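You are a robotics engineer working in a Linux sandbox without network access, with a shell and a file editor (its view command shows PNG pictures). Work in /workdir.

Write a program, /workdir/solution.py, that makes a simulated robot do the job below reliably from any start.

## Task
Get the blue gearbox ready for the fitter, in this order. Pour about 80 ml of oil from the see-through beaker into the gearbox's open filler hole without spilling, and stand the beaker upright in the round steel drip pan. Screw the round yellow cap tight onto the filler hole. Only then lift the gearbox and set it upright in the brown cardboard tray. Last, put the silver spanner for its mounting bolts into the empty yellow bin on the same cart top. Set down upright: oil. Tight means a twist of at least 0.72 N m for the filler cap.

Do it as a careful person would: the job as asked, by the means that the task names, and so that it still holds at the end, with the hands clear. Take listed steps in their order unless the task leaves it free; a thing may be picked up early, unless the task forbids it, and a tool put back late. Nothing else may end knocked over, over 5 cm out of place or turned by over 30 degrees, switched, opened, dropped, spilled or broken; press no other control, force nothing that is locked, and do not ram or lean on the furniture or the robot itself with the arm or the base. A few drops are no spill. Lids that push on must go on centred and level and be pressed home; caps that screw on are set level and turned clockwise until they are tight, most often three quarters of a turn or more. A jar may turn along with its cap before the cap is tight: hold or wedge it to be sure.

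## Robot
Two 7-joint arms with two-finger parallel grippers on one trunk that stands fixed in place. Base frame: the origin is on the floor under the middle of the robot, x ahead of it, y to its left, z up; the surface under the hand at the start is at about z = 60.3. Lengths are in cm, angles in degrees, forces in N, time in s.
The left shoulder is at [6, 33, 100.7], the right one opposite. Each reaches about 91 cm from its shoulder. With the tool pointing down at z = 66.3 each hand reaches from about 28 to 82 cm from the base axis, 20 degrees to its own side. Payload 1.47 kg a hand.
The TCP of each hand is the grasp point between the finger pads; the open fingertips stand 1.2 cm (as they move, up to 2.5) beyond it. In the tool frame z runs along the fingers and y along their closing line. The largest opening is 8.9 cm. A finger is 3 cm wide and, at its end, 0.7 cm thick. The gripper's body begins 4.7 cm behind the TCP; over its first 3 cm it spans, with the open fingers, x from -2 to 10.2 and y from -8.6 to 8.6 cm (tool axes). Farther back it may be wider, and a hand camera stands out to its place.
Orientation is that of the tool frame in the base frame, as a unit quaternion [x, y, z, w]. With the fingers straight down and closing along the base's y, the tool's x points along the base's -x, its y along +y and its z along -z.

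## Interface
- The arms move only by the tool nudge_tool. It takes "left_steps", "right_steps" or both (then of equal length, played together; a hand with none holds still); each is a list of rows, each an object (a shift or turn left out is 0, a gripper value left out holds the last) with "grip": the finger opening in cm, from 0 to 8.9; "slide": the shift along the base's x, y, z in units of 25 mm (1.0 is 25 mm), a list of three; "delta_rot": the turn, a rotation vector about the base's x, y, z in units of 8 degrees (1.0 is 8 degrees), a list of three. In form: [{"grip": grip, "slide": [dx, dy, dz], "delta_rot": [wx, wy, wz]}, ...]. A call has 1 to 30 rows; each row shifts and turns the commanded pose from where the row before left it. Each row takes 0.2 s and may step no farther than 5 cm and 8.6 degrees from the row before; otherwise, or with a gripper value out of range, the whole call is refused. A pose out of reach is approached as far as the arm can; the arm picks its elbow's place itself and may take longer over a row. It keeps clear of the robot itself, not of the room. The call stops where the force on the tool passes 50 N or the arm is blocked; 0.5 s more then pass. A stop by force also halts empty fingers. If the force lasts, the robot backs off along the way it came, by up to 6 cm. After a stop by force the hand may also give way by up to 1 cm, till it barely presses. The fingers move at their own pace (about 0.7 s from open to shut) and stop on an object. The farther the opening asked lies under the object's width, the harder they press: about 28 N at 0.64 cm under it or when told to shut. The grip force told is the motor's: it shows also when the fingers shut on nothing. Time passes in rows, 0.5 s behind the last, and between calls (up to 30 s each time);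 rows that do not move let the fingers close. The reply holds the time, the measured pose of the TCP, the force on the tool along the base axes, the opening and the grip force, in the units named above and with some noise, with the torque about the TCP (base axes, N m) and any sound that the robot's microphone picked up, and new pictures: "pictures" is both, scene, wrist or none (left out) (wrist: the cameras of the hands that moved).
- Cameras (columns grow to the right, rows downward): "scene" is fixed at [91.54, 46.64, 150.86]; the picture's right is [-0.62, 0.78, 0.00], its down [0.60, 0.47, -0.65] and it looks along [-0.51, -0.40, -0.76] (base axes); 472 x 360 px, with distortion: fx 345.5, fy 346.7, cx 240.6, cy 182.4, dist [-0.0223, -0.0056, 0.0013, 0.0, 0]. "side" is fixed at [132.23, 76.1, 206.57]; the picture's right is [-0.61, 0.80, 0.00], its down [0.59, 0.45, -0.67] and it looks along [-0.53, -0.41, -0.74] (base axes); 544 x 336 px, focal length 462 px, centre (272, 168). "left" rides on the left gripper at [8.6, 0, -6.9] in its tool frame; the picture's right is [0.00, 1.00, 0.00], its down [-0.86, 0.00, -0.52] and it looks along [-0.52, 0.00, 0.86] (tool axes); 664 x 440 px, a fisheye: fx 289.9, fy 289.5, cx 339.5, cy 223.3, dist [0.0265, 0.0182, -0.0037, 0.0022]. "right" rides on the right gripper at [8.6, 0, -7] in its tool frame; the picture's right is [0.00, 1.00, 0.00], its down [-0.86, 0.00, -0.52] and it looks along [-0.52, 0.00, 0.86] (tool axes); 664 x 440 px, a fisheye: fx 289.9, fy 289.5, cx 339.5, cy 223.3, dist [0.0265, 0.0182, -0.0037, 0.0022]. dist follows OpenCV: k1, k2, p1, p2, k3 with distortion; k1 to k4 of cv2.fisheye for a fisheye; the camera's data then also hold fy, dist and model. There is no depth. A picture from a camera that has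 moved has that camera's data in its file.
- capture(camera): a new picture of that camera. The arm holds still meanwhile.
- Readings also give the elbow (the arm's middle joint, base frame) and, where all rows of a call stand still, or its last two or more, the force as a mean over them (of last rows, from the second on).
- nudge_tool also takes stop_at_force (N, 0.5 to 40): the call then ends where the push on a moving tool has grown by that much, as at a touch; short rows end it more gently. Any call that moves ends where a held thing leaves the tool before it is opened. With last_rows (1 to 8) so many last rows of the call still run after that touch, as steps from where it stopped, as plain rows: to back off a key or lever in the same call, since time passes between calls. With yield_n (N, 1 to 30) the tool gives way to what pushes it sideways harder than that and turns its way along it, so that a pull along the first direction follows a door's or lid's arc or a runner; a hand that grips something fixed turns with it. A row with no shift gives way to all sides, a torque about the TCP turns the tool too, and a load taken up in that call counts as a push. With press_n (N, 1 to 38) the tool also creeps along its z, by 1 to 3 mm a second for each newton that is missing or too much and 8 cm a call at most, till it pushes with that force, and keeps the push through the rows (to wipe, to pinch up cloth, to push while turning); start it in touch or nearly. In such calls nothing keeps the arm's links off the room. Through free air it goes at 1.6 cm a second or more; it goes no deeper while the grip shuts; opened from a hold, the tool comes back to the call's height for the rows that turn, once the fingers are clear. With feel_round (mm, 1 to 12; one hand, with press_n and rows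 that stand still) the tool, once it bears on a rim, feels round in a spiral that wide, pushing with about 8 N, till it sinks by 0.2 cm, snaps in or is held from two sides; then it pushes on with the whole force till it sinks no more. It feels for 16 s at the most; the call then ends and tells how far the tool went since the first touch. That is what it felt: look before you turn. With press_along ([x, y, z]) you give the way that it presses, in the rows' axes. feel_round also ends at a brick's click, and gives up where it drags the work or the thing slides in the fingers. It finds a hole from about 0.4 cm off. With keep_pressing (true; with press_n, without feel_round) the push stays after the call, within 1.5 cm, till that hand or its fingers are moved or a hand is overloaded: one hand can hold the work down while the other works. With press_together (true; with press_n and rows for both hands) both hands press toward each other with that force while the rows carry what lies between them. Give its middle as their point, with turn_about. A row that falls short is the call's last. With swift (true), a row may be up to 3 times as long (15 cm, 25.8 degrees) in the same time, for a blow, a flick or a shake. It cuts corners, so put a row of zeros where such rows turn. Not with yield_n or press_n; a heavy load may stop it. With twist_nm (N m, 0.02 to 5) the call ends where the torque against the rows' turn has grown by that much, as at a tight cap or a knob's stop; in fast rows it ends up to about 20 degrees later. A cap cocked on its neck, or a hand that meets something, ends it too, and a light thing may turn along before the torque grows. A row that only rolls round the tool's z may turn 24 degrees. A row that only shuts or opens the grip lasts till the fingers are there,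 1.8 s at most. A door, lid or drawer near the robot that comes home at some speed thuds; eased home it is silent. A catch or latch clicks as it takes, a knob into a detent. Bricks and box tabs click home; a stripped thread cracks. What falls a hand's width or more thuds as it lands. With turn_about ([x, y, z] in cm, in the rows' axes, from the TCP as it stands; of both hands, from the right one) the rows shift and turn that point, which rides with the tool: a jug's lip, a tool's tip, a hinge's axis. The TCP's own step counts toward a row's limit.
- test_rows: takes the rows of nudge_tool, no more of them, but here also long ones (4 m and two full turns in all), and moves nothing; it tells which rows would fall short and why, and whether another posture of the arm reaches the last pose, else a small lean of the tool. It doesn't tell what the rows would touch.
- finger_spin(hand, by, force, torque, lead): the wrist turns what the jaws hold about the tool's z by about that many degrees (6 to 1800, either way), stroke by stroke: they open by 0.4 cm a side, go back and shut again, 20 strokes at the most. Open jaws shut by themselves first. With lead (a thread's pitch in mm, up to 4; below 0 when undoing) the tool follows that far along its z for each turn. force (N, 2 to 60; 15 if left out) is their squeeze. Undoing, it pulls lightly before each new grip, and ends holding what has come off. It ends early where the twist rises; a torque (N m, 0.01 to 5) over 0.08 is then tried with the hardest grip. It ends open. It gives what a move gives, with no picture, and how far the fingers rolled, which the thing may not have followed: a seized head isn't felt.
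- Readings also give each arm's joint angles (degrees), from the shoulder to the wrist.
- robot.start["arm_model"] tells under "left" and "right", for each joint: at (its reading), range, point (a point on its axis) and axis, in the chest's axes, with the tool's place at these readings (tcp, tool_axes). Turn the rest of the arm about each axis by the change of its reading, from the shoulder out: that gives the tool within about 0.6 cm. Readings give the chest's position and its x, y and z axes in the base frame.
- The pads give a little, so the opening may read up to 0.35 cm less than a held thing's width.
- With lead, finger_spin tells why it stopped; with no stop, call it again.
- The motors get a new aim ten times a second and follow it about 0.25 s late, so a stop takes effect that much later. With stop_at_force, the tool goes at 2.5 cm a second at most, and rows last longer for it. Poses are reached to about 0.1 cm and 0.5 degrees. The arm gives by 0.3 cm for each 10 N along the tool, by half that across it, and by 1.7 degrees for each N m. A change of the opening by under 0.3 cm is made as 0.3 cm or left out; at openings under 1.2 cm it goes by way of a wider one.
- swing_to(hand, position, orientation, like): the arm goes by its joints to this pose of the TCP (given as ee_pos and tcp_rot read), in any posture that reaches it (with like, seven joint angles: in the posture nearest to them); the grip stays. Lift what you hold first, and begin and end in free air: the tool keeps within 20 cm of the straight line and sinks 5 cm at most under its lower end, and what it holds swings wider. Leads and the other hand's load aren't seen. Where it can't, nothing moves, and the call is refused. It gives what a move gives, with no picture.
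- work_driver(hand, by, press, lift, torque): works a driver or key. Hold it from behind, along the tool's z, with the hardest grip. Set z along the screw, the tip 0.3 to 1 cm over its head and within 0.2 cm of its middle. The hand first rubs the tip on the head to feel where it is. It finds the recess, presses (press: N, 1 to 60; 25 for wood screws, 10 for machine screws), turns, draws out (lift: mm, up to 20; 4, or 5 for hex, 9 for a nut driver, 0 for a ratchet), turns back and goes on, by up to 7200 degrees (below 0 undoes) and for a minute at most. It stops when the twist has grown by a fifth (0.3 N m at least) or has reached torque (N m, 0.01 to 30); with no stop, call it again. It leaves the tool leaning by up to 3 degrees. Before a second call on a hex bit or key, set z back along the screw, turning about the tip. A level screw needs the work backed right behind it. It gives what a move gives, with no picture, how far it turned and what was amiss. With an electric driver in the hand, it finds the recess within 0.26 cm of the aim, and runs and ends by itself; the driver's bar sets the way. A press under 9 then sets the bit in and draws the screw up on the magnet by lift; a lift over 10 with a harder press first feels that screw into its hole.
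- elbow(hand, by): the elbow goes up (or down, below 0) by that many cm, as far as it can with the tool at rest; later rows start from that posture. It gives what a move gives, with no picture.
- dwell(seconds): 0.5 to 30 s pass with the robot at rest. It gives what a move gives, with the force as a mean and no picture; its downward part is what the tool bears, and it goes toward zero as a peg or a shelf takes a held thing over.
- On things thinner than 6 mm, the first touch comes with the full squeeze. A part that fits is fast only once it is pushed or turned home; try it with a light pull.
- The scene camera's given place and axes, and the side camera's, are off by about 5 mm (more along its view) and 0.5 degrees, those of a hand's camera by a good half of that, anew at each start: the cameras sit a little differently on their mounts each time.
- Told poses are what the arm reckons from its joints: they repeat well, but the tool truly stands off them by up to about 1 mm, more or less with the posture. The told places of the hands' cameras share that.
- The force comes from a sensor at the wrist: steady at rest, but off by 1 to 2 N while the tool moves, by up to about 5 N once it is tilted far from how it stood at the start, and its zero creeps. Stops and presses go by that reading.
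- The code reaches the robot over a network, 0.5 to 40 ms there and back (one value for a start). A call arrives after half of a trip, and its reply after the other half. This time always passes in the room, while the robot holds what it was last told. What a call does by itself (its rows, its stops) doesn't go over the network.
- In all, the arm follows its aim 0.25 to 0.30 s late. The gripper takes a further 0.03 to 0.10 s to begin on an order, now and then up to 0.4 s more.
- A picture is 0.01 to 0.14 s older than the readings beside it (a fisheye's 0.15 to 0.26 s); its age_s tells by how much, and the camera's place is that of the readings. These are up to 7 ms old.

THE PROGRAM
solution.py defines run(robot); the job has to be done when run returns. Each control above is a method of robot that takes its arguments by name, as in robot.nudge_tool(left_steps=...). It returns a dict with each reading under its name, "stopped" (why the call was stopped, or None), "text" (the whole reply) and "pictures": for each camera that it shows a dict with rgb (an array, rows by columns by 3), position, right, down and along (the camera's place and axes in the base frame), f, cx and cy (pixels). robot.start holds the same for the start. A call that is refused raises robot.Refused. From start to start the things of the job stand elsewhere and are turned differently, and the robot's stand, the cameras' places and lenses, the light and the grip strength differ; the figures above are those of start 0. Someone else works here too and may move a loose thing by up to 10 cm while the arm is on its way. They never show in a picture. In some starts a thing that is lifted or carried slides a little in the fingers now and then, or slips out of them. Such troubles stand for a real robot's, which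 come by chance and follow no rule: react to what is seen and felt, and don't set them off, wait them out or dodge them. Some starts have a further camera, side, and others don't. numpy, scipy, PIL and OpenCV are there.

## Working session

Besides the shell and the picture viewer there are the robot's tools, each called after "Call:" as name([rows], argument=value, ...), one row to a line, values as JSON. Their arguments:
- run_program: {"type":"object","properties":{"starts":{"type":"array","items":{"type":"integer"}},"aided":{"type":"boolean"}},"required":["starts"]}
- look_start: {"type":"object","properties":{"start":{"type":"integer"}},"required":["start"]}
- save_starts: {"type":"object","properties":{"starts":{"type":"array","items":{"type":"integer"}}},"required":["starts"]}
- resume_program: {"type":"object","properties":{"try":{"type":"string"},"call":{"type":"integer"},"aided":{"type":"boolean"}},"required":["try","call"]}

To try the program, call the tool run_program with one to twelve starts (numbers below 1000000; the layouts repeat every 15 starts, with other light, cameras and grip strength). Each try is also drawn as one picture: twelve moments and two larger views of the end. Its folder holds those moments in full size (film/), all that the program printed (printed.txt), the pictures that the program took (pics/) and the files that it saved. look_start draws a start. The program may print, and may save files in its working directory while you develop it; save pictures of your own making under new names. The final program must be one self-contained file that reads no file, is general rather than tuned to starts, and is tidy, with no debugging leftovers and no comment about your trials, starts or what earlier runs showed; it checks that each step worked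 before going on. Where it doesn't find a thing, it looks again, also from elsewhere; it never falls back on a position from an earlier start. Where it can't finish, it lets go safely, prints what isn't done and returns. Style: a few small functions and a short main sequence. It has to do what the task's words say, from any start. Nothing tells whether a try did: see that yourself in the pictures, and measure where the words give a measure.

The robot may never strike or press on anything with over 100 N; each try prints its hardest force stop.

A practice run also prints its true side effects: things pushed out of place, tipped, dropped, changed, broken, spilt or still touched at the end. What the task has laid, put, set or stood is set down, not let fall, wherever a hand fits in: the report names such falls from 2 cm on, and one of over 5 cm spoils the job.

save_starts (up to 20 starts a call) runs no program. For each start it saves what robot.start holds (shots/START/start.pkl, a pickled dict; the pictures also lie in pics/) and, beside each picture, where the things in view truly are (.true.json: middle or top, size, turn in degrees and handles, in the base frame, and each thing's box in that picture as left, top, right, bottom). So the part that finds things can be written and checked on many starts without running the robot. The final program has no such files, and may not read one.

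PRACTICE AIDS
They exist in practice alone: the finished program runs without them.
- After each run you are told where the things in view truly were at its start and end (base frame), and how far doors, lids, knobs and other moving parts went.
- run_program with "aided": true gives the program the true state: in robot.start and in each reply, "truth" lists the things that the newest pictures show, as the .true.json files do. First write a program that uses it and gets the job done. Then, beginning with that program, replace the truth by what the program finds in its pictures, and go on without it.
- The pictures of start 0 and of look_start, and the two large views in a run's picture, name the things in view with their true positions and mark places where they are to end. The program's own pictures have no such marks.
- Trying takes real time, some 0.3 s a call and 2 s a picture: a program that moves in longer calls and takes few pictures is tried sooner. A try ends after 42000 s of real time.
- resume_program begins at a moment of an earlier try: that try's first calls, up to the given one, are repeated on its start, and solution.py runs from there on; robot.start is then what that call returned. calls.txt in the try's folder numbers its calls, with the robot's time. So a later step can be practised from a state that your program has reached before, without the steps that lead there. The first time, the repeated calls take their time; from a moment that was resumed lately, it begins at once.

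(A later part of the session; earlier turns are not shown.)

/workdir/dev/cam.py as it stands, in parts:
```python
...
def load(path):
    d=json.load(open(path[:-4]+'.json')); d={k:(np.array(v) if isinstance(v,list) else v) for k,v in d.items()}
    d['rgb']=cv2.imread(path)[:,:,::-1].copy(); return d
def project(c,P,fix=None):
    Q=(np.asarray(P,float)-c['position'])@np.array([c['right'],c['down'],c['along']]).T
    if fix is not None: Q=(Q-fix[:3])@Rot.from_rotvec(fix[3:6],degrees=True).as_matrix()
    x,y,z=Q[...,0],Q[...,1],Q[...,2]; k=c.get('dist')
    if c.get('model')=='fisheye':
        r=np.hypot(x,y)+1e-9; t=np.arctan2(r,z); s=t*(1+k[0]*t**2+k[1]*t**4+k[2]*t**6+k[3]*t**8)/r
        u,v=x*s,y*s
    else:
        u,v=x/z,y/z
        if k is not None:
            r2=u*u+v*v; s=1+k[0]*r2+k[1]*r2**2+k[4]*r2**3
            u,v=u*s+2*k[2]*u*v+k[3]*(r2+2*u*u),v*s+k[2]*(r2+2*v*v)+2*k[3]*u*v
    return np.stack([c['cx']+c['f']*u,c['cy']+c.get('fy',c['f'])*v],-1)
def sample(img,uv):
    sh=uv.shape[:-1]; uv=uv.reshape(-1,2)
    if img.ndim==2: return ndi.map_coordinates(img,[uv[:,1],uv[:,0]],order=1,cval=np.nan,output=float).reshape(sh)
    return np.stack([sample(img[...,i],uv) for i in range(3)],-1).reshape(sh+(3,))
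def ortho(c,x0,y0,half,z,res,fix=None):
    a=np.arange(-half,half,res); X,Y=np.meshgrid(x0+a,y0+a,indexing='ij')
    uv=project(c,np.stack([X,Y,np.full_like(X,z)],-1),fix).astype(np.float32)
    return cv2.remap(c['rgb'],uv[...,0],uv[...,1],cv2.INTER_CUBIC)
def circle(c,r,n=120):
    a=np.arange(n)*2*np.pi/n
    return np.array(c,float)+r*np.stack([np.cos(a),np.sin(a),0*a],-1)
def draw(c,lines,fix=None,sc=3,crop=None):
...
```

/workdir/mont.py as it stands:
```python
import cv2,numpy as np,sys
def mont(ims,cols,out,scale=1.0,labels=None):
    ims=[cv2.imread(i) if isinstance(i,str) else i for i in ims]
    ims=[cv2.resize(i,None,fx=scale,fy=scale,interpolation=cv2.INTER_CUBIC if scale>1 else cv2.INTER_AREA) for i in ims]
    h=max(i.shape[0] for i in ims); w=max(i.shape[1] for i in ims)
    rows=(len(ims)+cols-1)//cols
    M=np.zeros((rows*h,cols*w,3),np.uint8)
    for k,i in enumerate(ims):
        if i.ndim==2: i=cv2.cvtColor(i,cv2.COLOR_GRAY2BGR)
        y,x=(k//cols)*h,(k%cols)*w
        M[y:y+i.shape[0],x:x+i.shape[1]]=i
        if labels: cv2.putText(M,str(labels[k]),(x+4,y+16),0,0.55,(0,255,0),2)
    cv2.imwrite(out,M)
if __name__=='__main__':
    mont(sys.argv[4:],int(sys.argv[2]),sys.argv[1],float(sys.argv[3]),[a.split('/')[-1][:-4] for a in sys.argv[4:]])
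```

View /workdir/v/a.png

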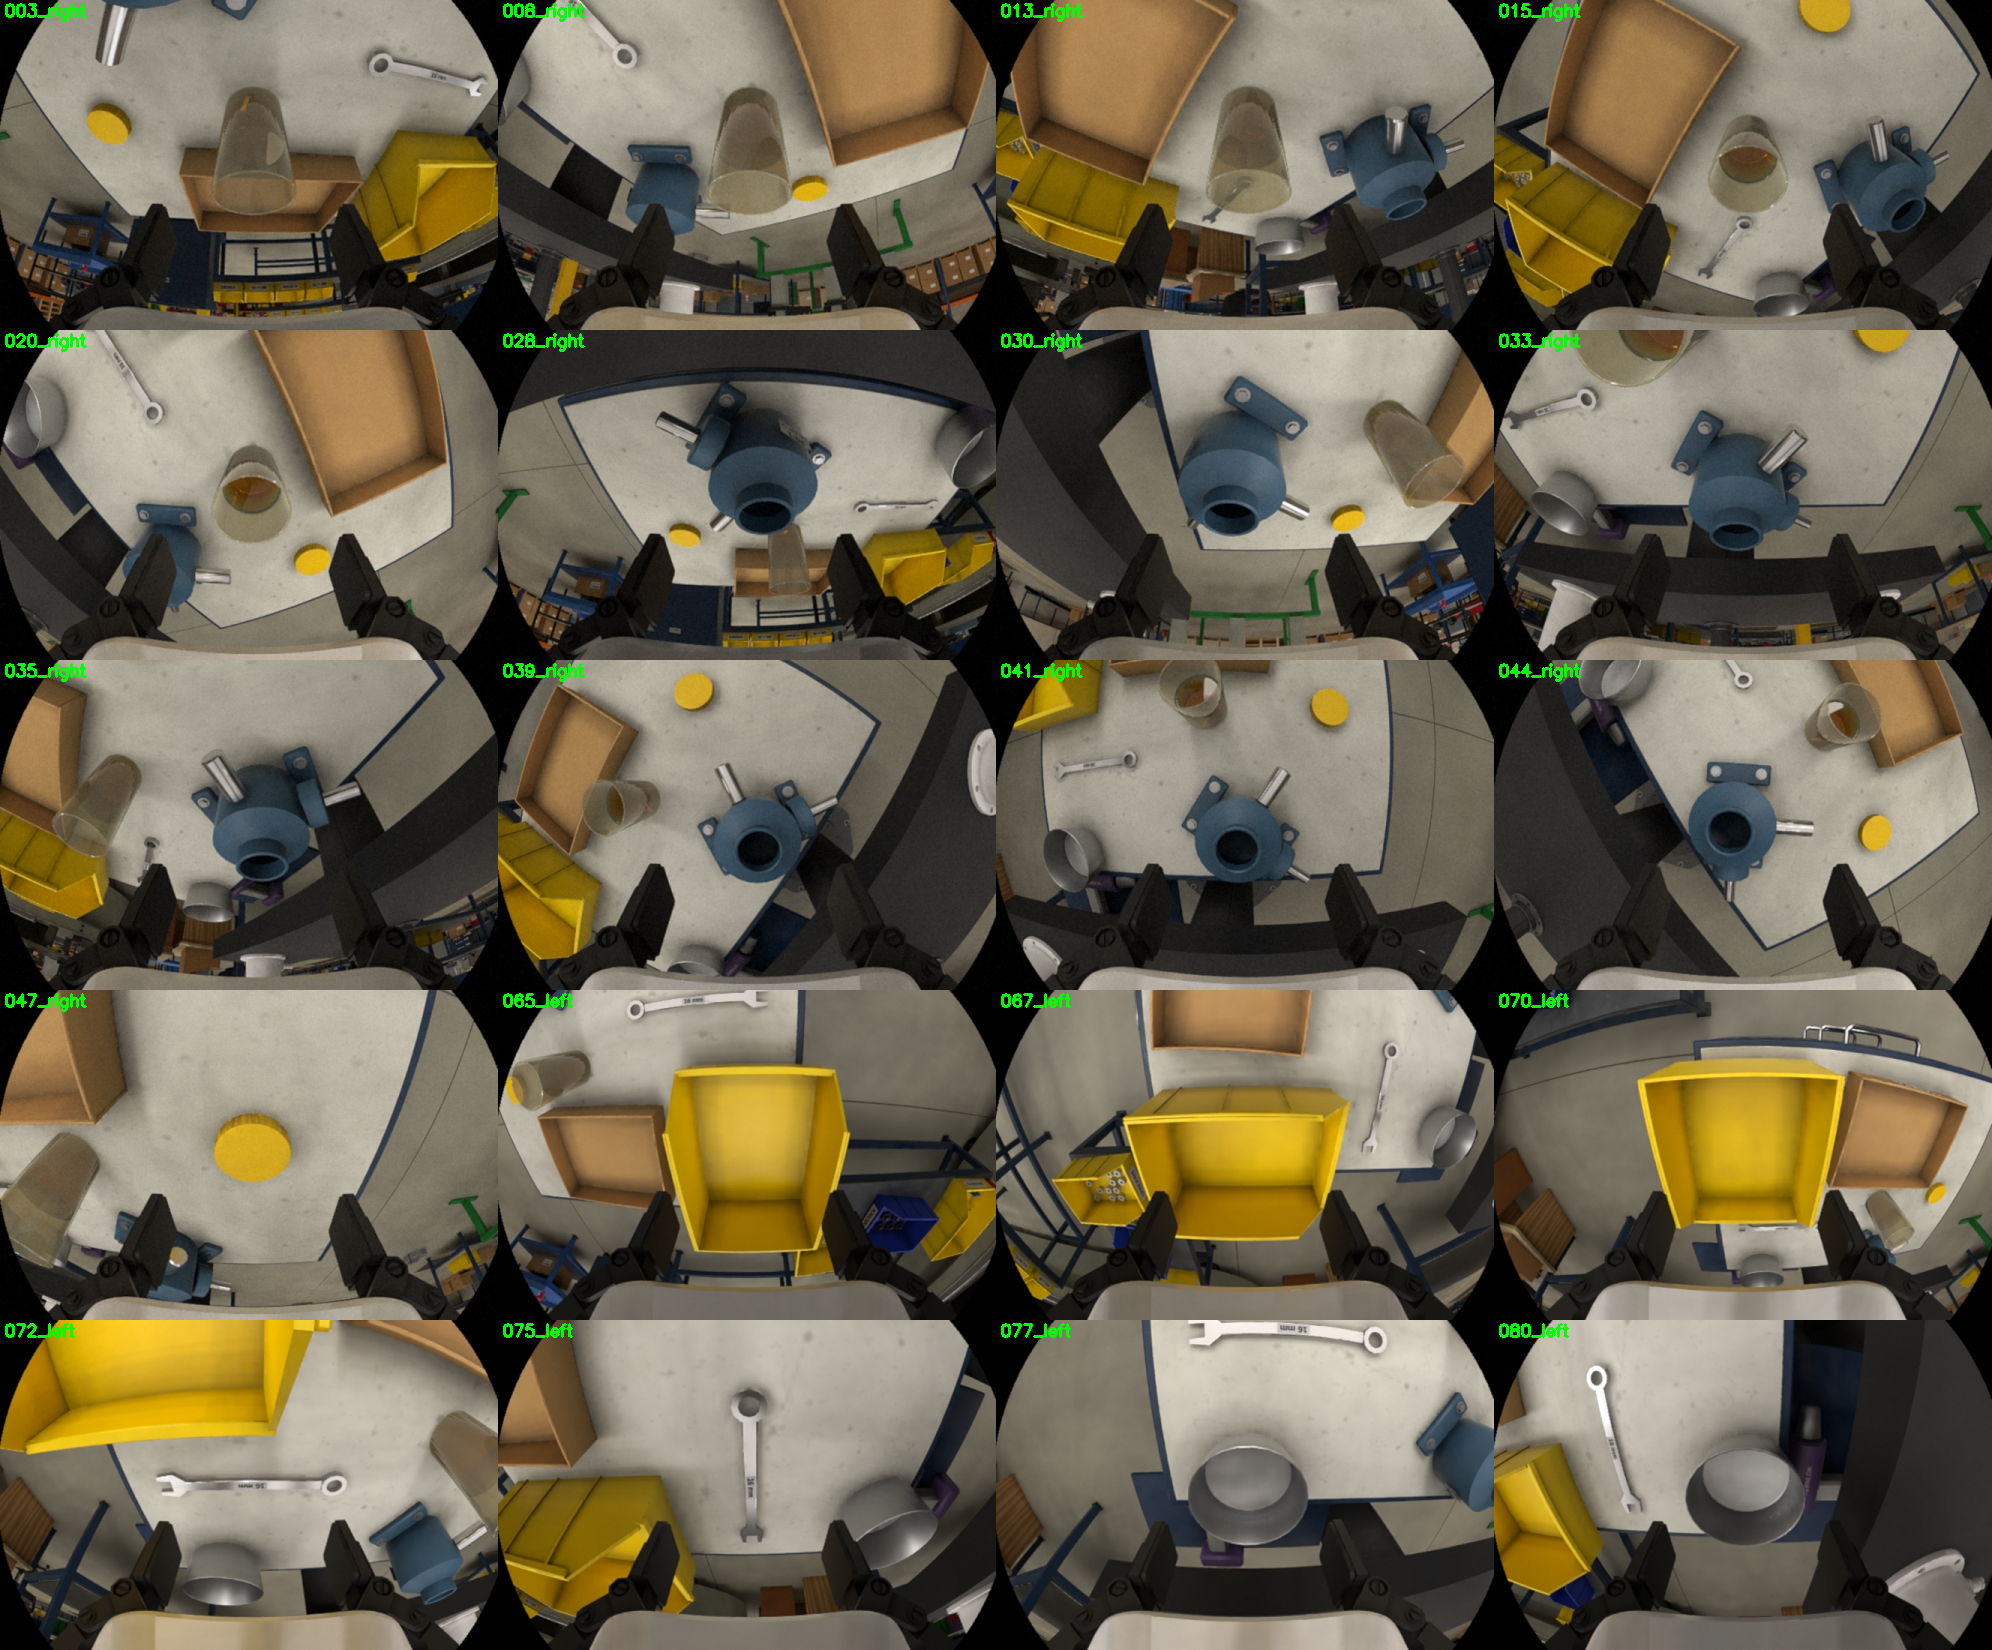

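```bash
cd /workdir; cat > dev/m1.py <<'E'
import sys; sys.path.insert(0,'dev'); sys.path.insert(0,'.')
from cam import *; from mont import mont
import glob
V={int(f.split('/')[-1][:3]):load(f) for f in glob.glob('runs/004_start0/pics/*right.png')}
V.update({100+int(f.split('/')[-1][:3]):load(f) for f in glob.glob('runs/002_start0/pics/*right.png')})
def chan(c,kind):
    I=cv2.GaussianBlur(c['rgb'].astype(np.float32),(0,0),.7)
    if kind=='yel': return (I[...,0]+I[...,1])/2-I[...,2]
    if kind=='lum': return np.log(I.mean(-1)+10)*100
    if kind=='blue': return I[...,2]
def edges(c,P,ctr,kind,sign,fix,reach,ridge=False):
    uv=project(c,P,fix); t=np.roll(uv,-1,0)-np.roll(uv,1,0); n=np.stack([t[:,1],-t[:,0]],-1); n/=np.linalg.norm(n,axis=1)[:,None]
    n*=np.sign(((uv-project(c,ctr,fix))*n).sum(1))[:,None]
    s=np.arange(-reach-2,reach+2.01,.25); S=sample(chan(c,kind),uv[:,None]+s[None,:,None]*n[:,None])
    G=(S[:,12:-4]-S[:,4:-12])*sign; s=s[8:-8]
    if sign==0: G=np.abs(S[:,12:-4]-S[:,4:-12])
    G=np.nan_to_num(G); k=G.argmax(1); g=G.max(1)
    return uv+s[k][:,None]*n,n,g
# name: centre, r, kind, sign, views
C={'cap':([50,-20.4,61.9],3.1,'yel',-1,[47,50,52,118,122,124,103,105,108,110,41,44,39]),
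   'hole':([31.5,-7,72.1],2.4,'lum',1,[39,41,44,110,112,114,28,30,35]),
   'body':([31.5,-7,68.5],6.0,'lum',1,[39,41,44,112,114]),
   'rim':([49.2,-.6,72.3],3.6,'lum',0,[15,18,20,23,25,103,105,108,3,8,13]),
   'oil':([49.2,-.6,66],3.2,'lum',1,[15,18,20,23,25,103,105,108])}
if __name__=='__main__':
    ims=[]
    from scipy.optimize import minimize
    for v in (112,41,44,39,28,30): 
        ims.append(draw(V[v],[circle([31.3,-6.7,72.1],2.45,60),circle([31.3,-6.7,68.5],6,60)],crop=600))
    for v in (105,108,15,20,3,13):
        ims.append(draw(V[v],[circle([49.2,-.6,72.3],3.6,60),circle([49.2,-.6,66],3.2,60),circle([49.2,-.6,60.3],3.2,60)],crop=600))
    mont(ims,4,'v/a.png',.8)
E
python3 dev/m1.py
```

```text
(no output)
```

View /workdir/v/a.png

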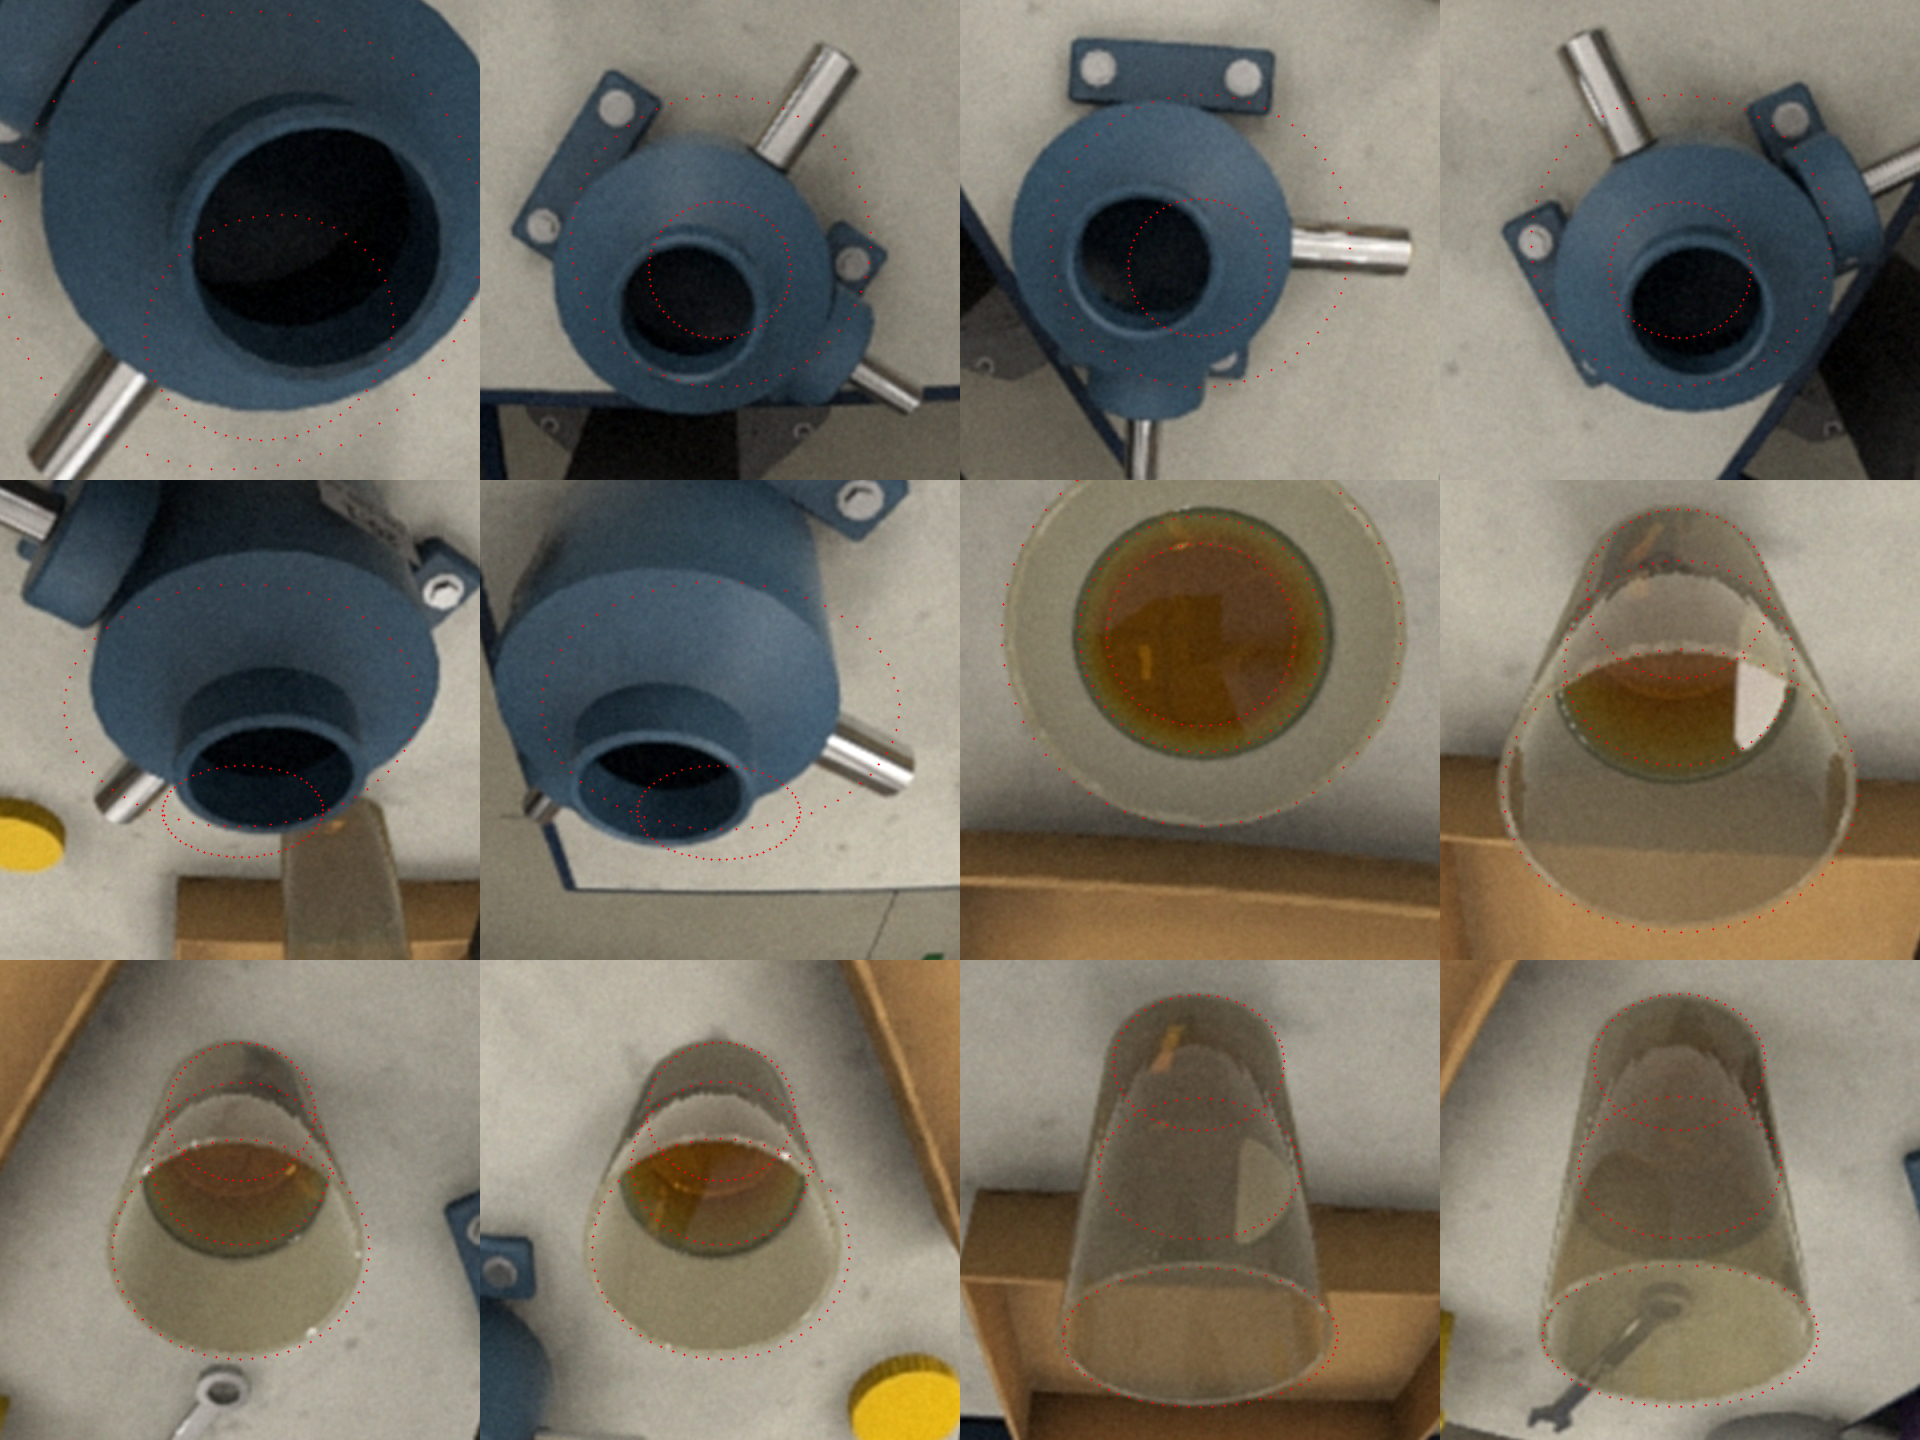

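```bash
cd /workdir; cat > dev/m2.py <<'E'
from m1 import *
C['hole']=([29.7,-5.7,72.1],2.35,'lum',1,[39,41,44,110,112,114,28,30,35])
C['body']=([29.7,-5.7,68.5],5.6,'lum',1,[39,41,44,112,114])
C['oil']=([49.2,-.6,66.4],3.2,'lum',1,[15,18,20,23,25,103,105,108])
C['rim']=([49.2,-.6,72.3],3.6,'lum',1,[15,18,20,23,25,103,105,108])
names=list(C); x=np.concatenate([np.zeros(6)]+[list(C[n][0])+[C[n][1]] for n in names])
def par(x,i): return x[6+4*i:9+4*i],x[9+4*i]
for reach in (6,4,3,2,2):
    obs=[]
    for i,n in enumerate(names):
        c,r=par(x,i); P=circle(c,r,90)
        for v in C[n][4]:
            uv,nn,g=edges(V[v],P,c,C[n][2],C[n][3],x[:6],reach)
            d=V[v]['position']-c; d[2]=0; facing=((P-c)@d)/r/max(np.linalg.norm(d),1e-3)
            ok=g>4
            if np.linalg.norm(d)>r*1.0:
                if n in('cap','body','rim'): ok&=facing<r/np.linalg.norm(d)-.1
                if n=='oil': ok&=facing<-.1
            obs.append((i,v,ok,uv,nn))
    def res(x,split=False):
        o=[((project(V[v],circle(*par(x,i),90),x[:6])-uv)*nn).sum(1)[ok] for i,v,ok,uv,nn in obs]
        return o if split else np.concatenate(o+[x[:3]/.3*.5,x[3:6]/.3*.5])
    x=least_squares(res,x,loss='cauchy',f_scale=.4).x
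print('fix',x[:6])
for i,n in enumerate(names): print(n,*par(x,i))
for (i,v,*_),r in zip(obs,res(x,True)): print(names[i],v,len(r),'%.2f/%.2f'%(np.median(r),np.median(abs(r))),end=' | ')
np.save('dev/fix0.npy',x[:6])
g=par(x,1)[0]
from mont import mont
ims=[]
for v in (41,44,39):
  for z in (61.3,65.3):
    o=ortho(V[v],g[0],g[1],16,z,.05,x[:6]); o=cv2.warpAffine(o,cv2.getRotationMatrix2D((320,320),124,1),(640,640))[:,:,::-1].copy()
    for k in range(0,640,40): o[k,::4]=(0,0,255) if k!=320 else (0,255,0); o[::4,k]=(0,0,255) if k!=320 else (0,255,0)
    ims.append(o)
mont(ims[0::2]+ims[1::2],3,'v/a.png')
E
cd /workdir; PYTHONPATH=dev python3 dev/m2.py
```

```text
Traceback (most recent call last):
  File "/workdir/dev/m2.py", line 1, in <module>
    from m1 import *
  File "/workdir/dev/m1.py", line 2, in <module>
    from cam import *; from mont import mont
    ^^^^^^^^^^^^^^^^^
  File "/workdir/dev/cam.py", line 1, in <module>
    import numpy as np, cv2, json
ModuleNotFoundError: No module named 'cv2'
```

View /workdir/v/a.png

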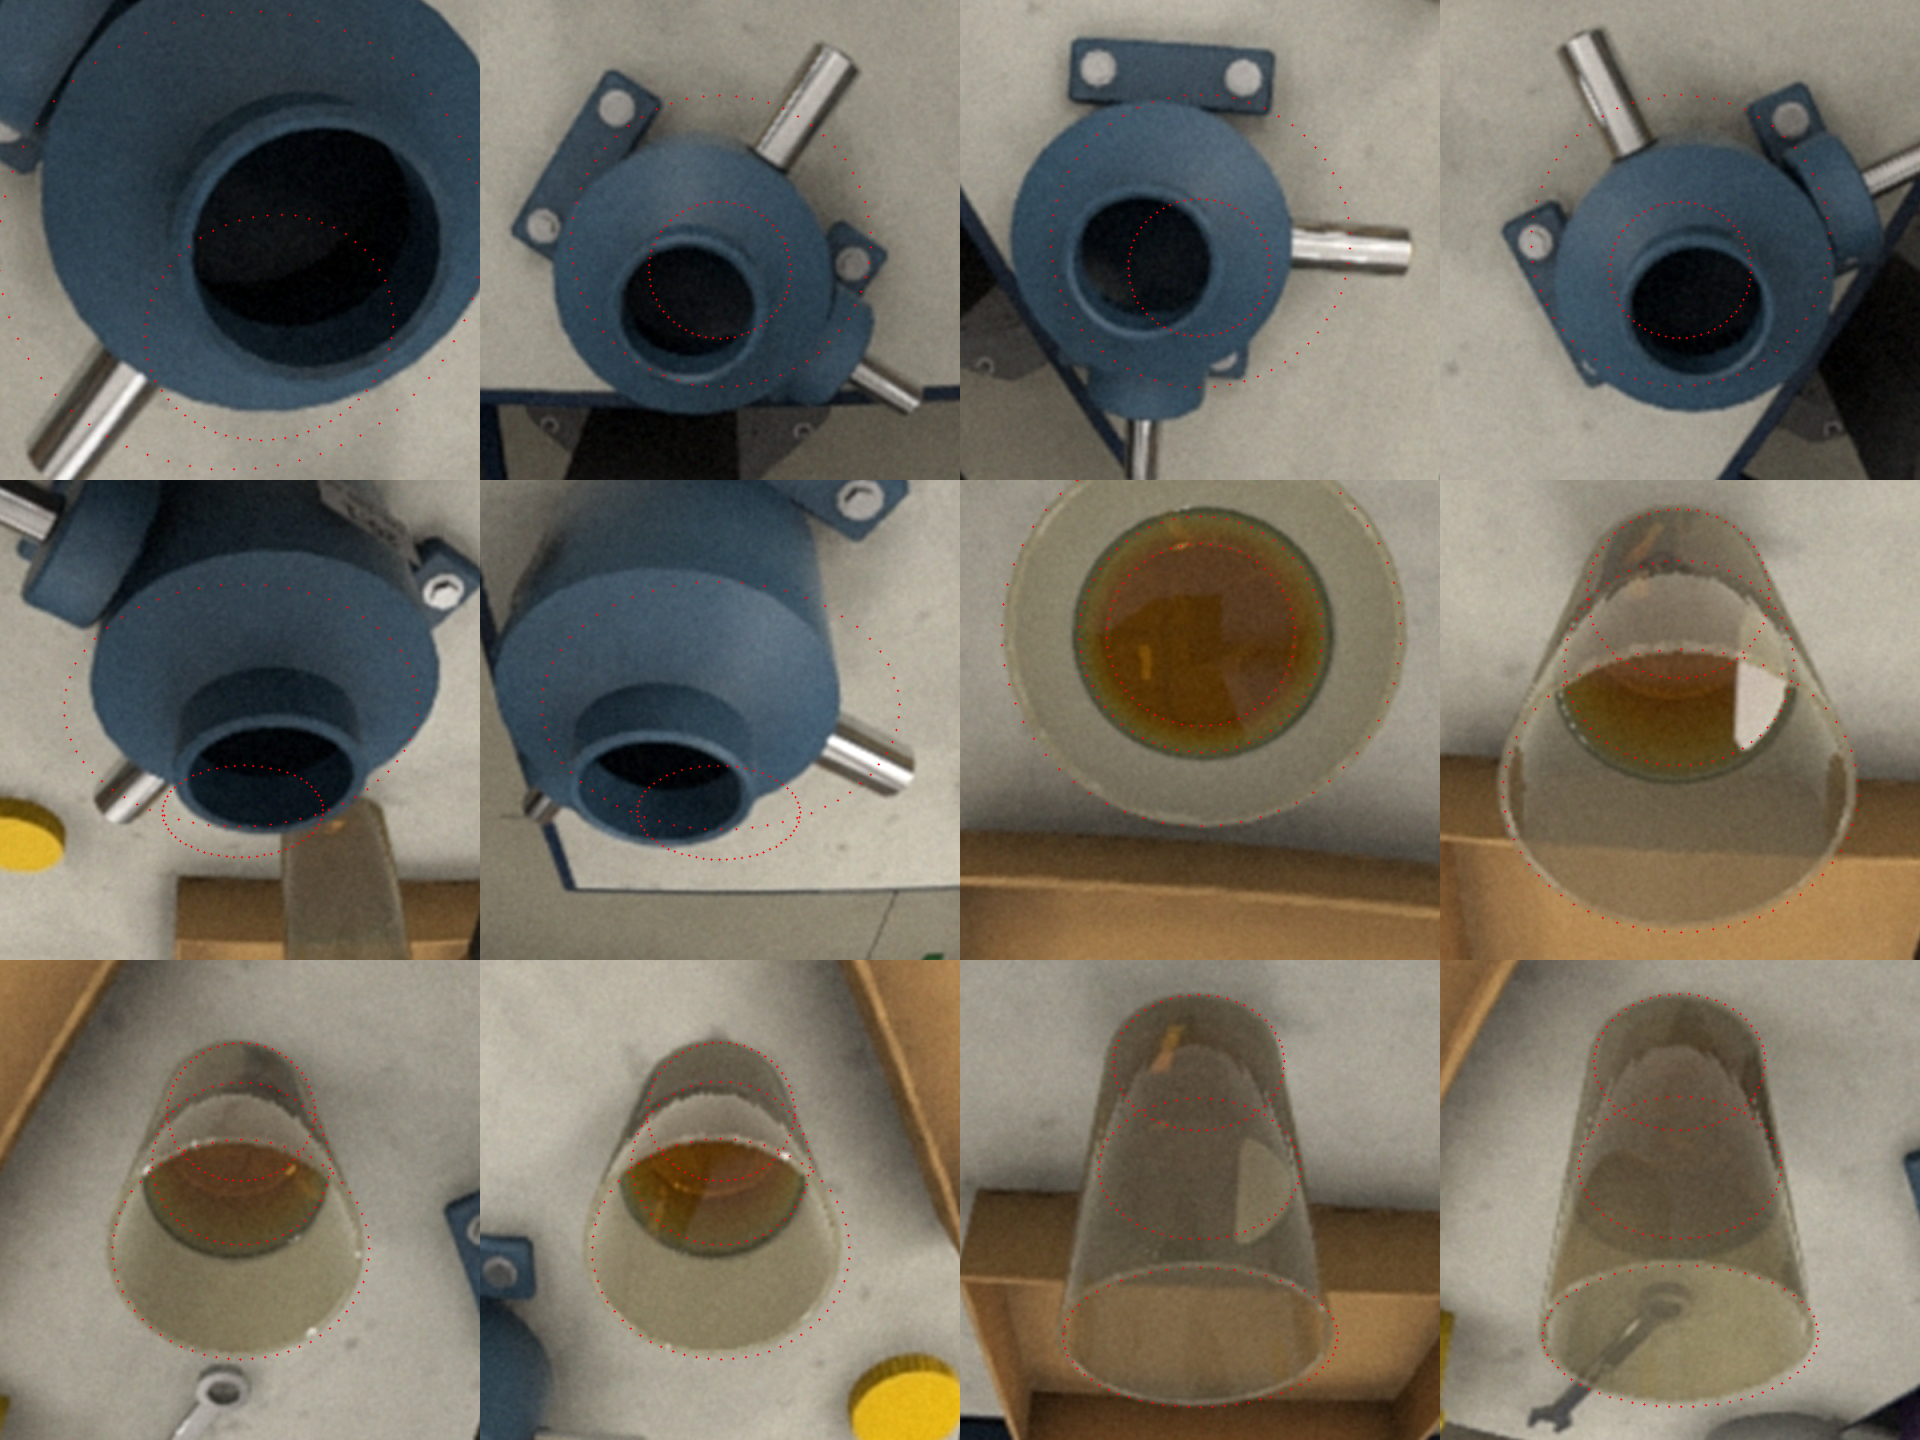

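```bash
cd /workdir; python3 dev/m2.py
```

```text
fix [0.088 0.11  0.15  0.105 0.259 0.142]
cap [ 50.007 -20.383  61.761] 3.1823918024211784
hole [29.758 -5.757 72.057] 2.344442699918133
body [29.764 -5.757 68.635] 5.592018517757021
rim [49.193 -0.468 72.069] 3.5354353331361756
oil [49.185 -0.558 67.048] 3.2468076613513537
cap 47 49 -0.25/0.25 | cap 50 50 0.01/0.25 | cap 52 49 0.01/0.23 | cap 118 51 -0.50/0.72 | cap 122 54 -0.01/0.24 | cap 124 55 -0.01/0.51 | cap 103 47 0.01/0.25 | cap 105 47 1.26/1.51 | cap 108 47 0.25/0.25 | cap 110 46 0.25/0.25 | cap 41 47 0.02/0.02 | cap 44 46 0.02/0.02 | cap 39 47 -0.01/0.25 | hole 39 90 0.00/0.25 | hole 41 90 0.00/0.25 | hole 44 90 0.01/0.26 | hole 110 90 -0.27/0.27 | hole 112 90 -0.23/0.27 | hole 114 90 0.01/0.25 | hole 28 90 0.25/0.25 | hole 30 90 0.00/0.25 | hole 35 90 0.26/0.26 | body 39 36 -0.01/0.51 | body 41 34 -0.25/0.51 | body 44 49 -0.03/0.30 | body 112 74 -0.00/0.24 | body 114 54 -0.23/0.47 | rim 15 52 -0.30/0.90 | rim 18 49 -0.11/0.65 | rim 20 52 -0.59/0.79 | rim 23 45 -0.04/0.75 | rim 25 41 0.78/0.78 | rim 103 50 0.27/0.52 | rim 105 60 -0.48/1.11 | rim 108 52 0.04/0.72 | oil 15 43 0.02/0.22 | oil 18 42 0.01/0.24 | oil 20 42 0.02/0.27 | oil 23 42 0.14/0.26 | oil 25 43 0.25/0.25 | oil 103 42 -0.75/0.75 | oil 105 86 1.13/2.04 | oil 108 42 -0.25/0.27 | 
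```

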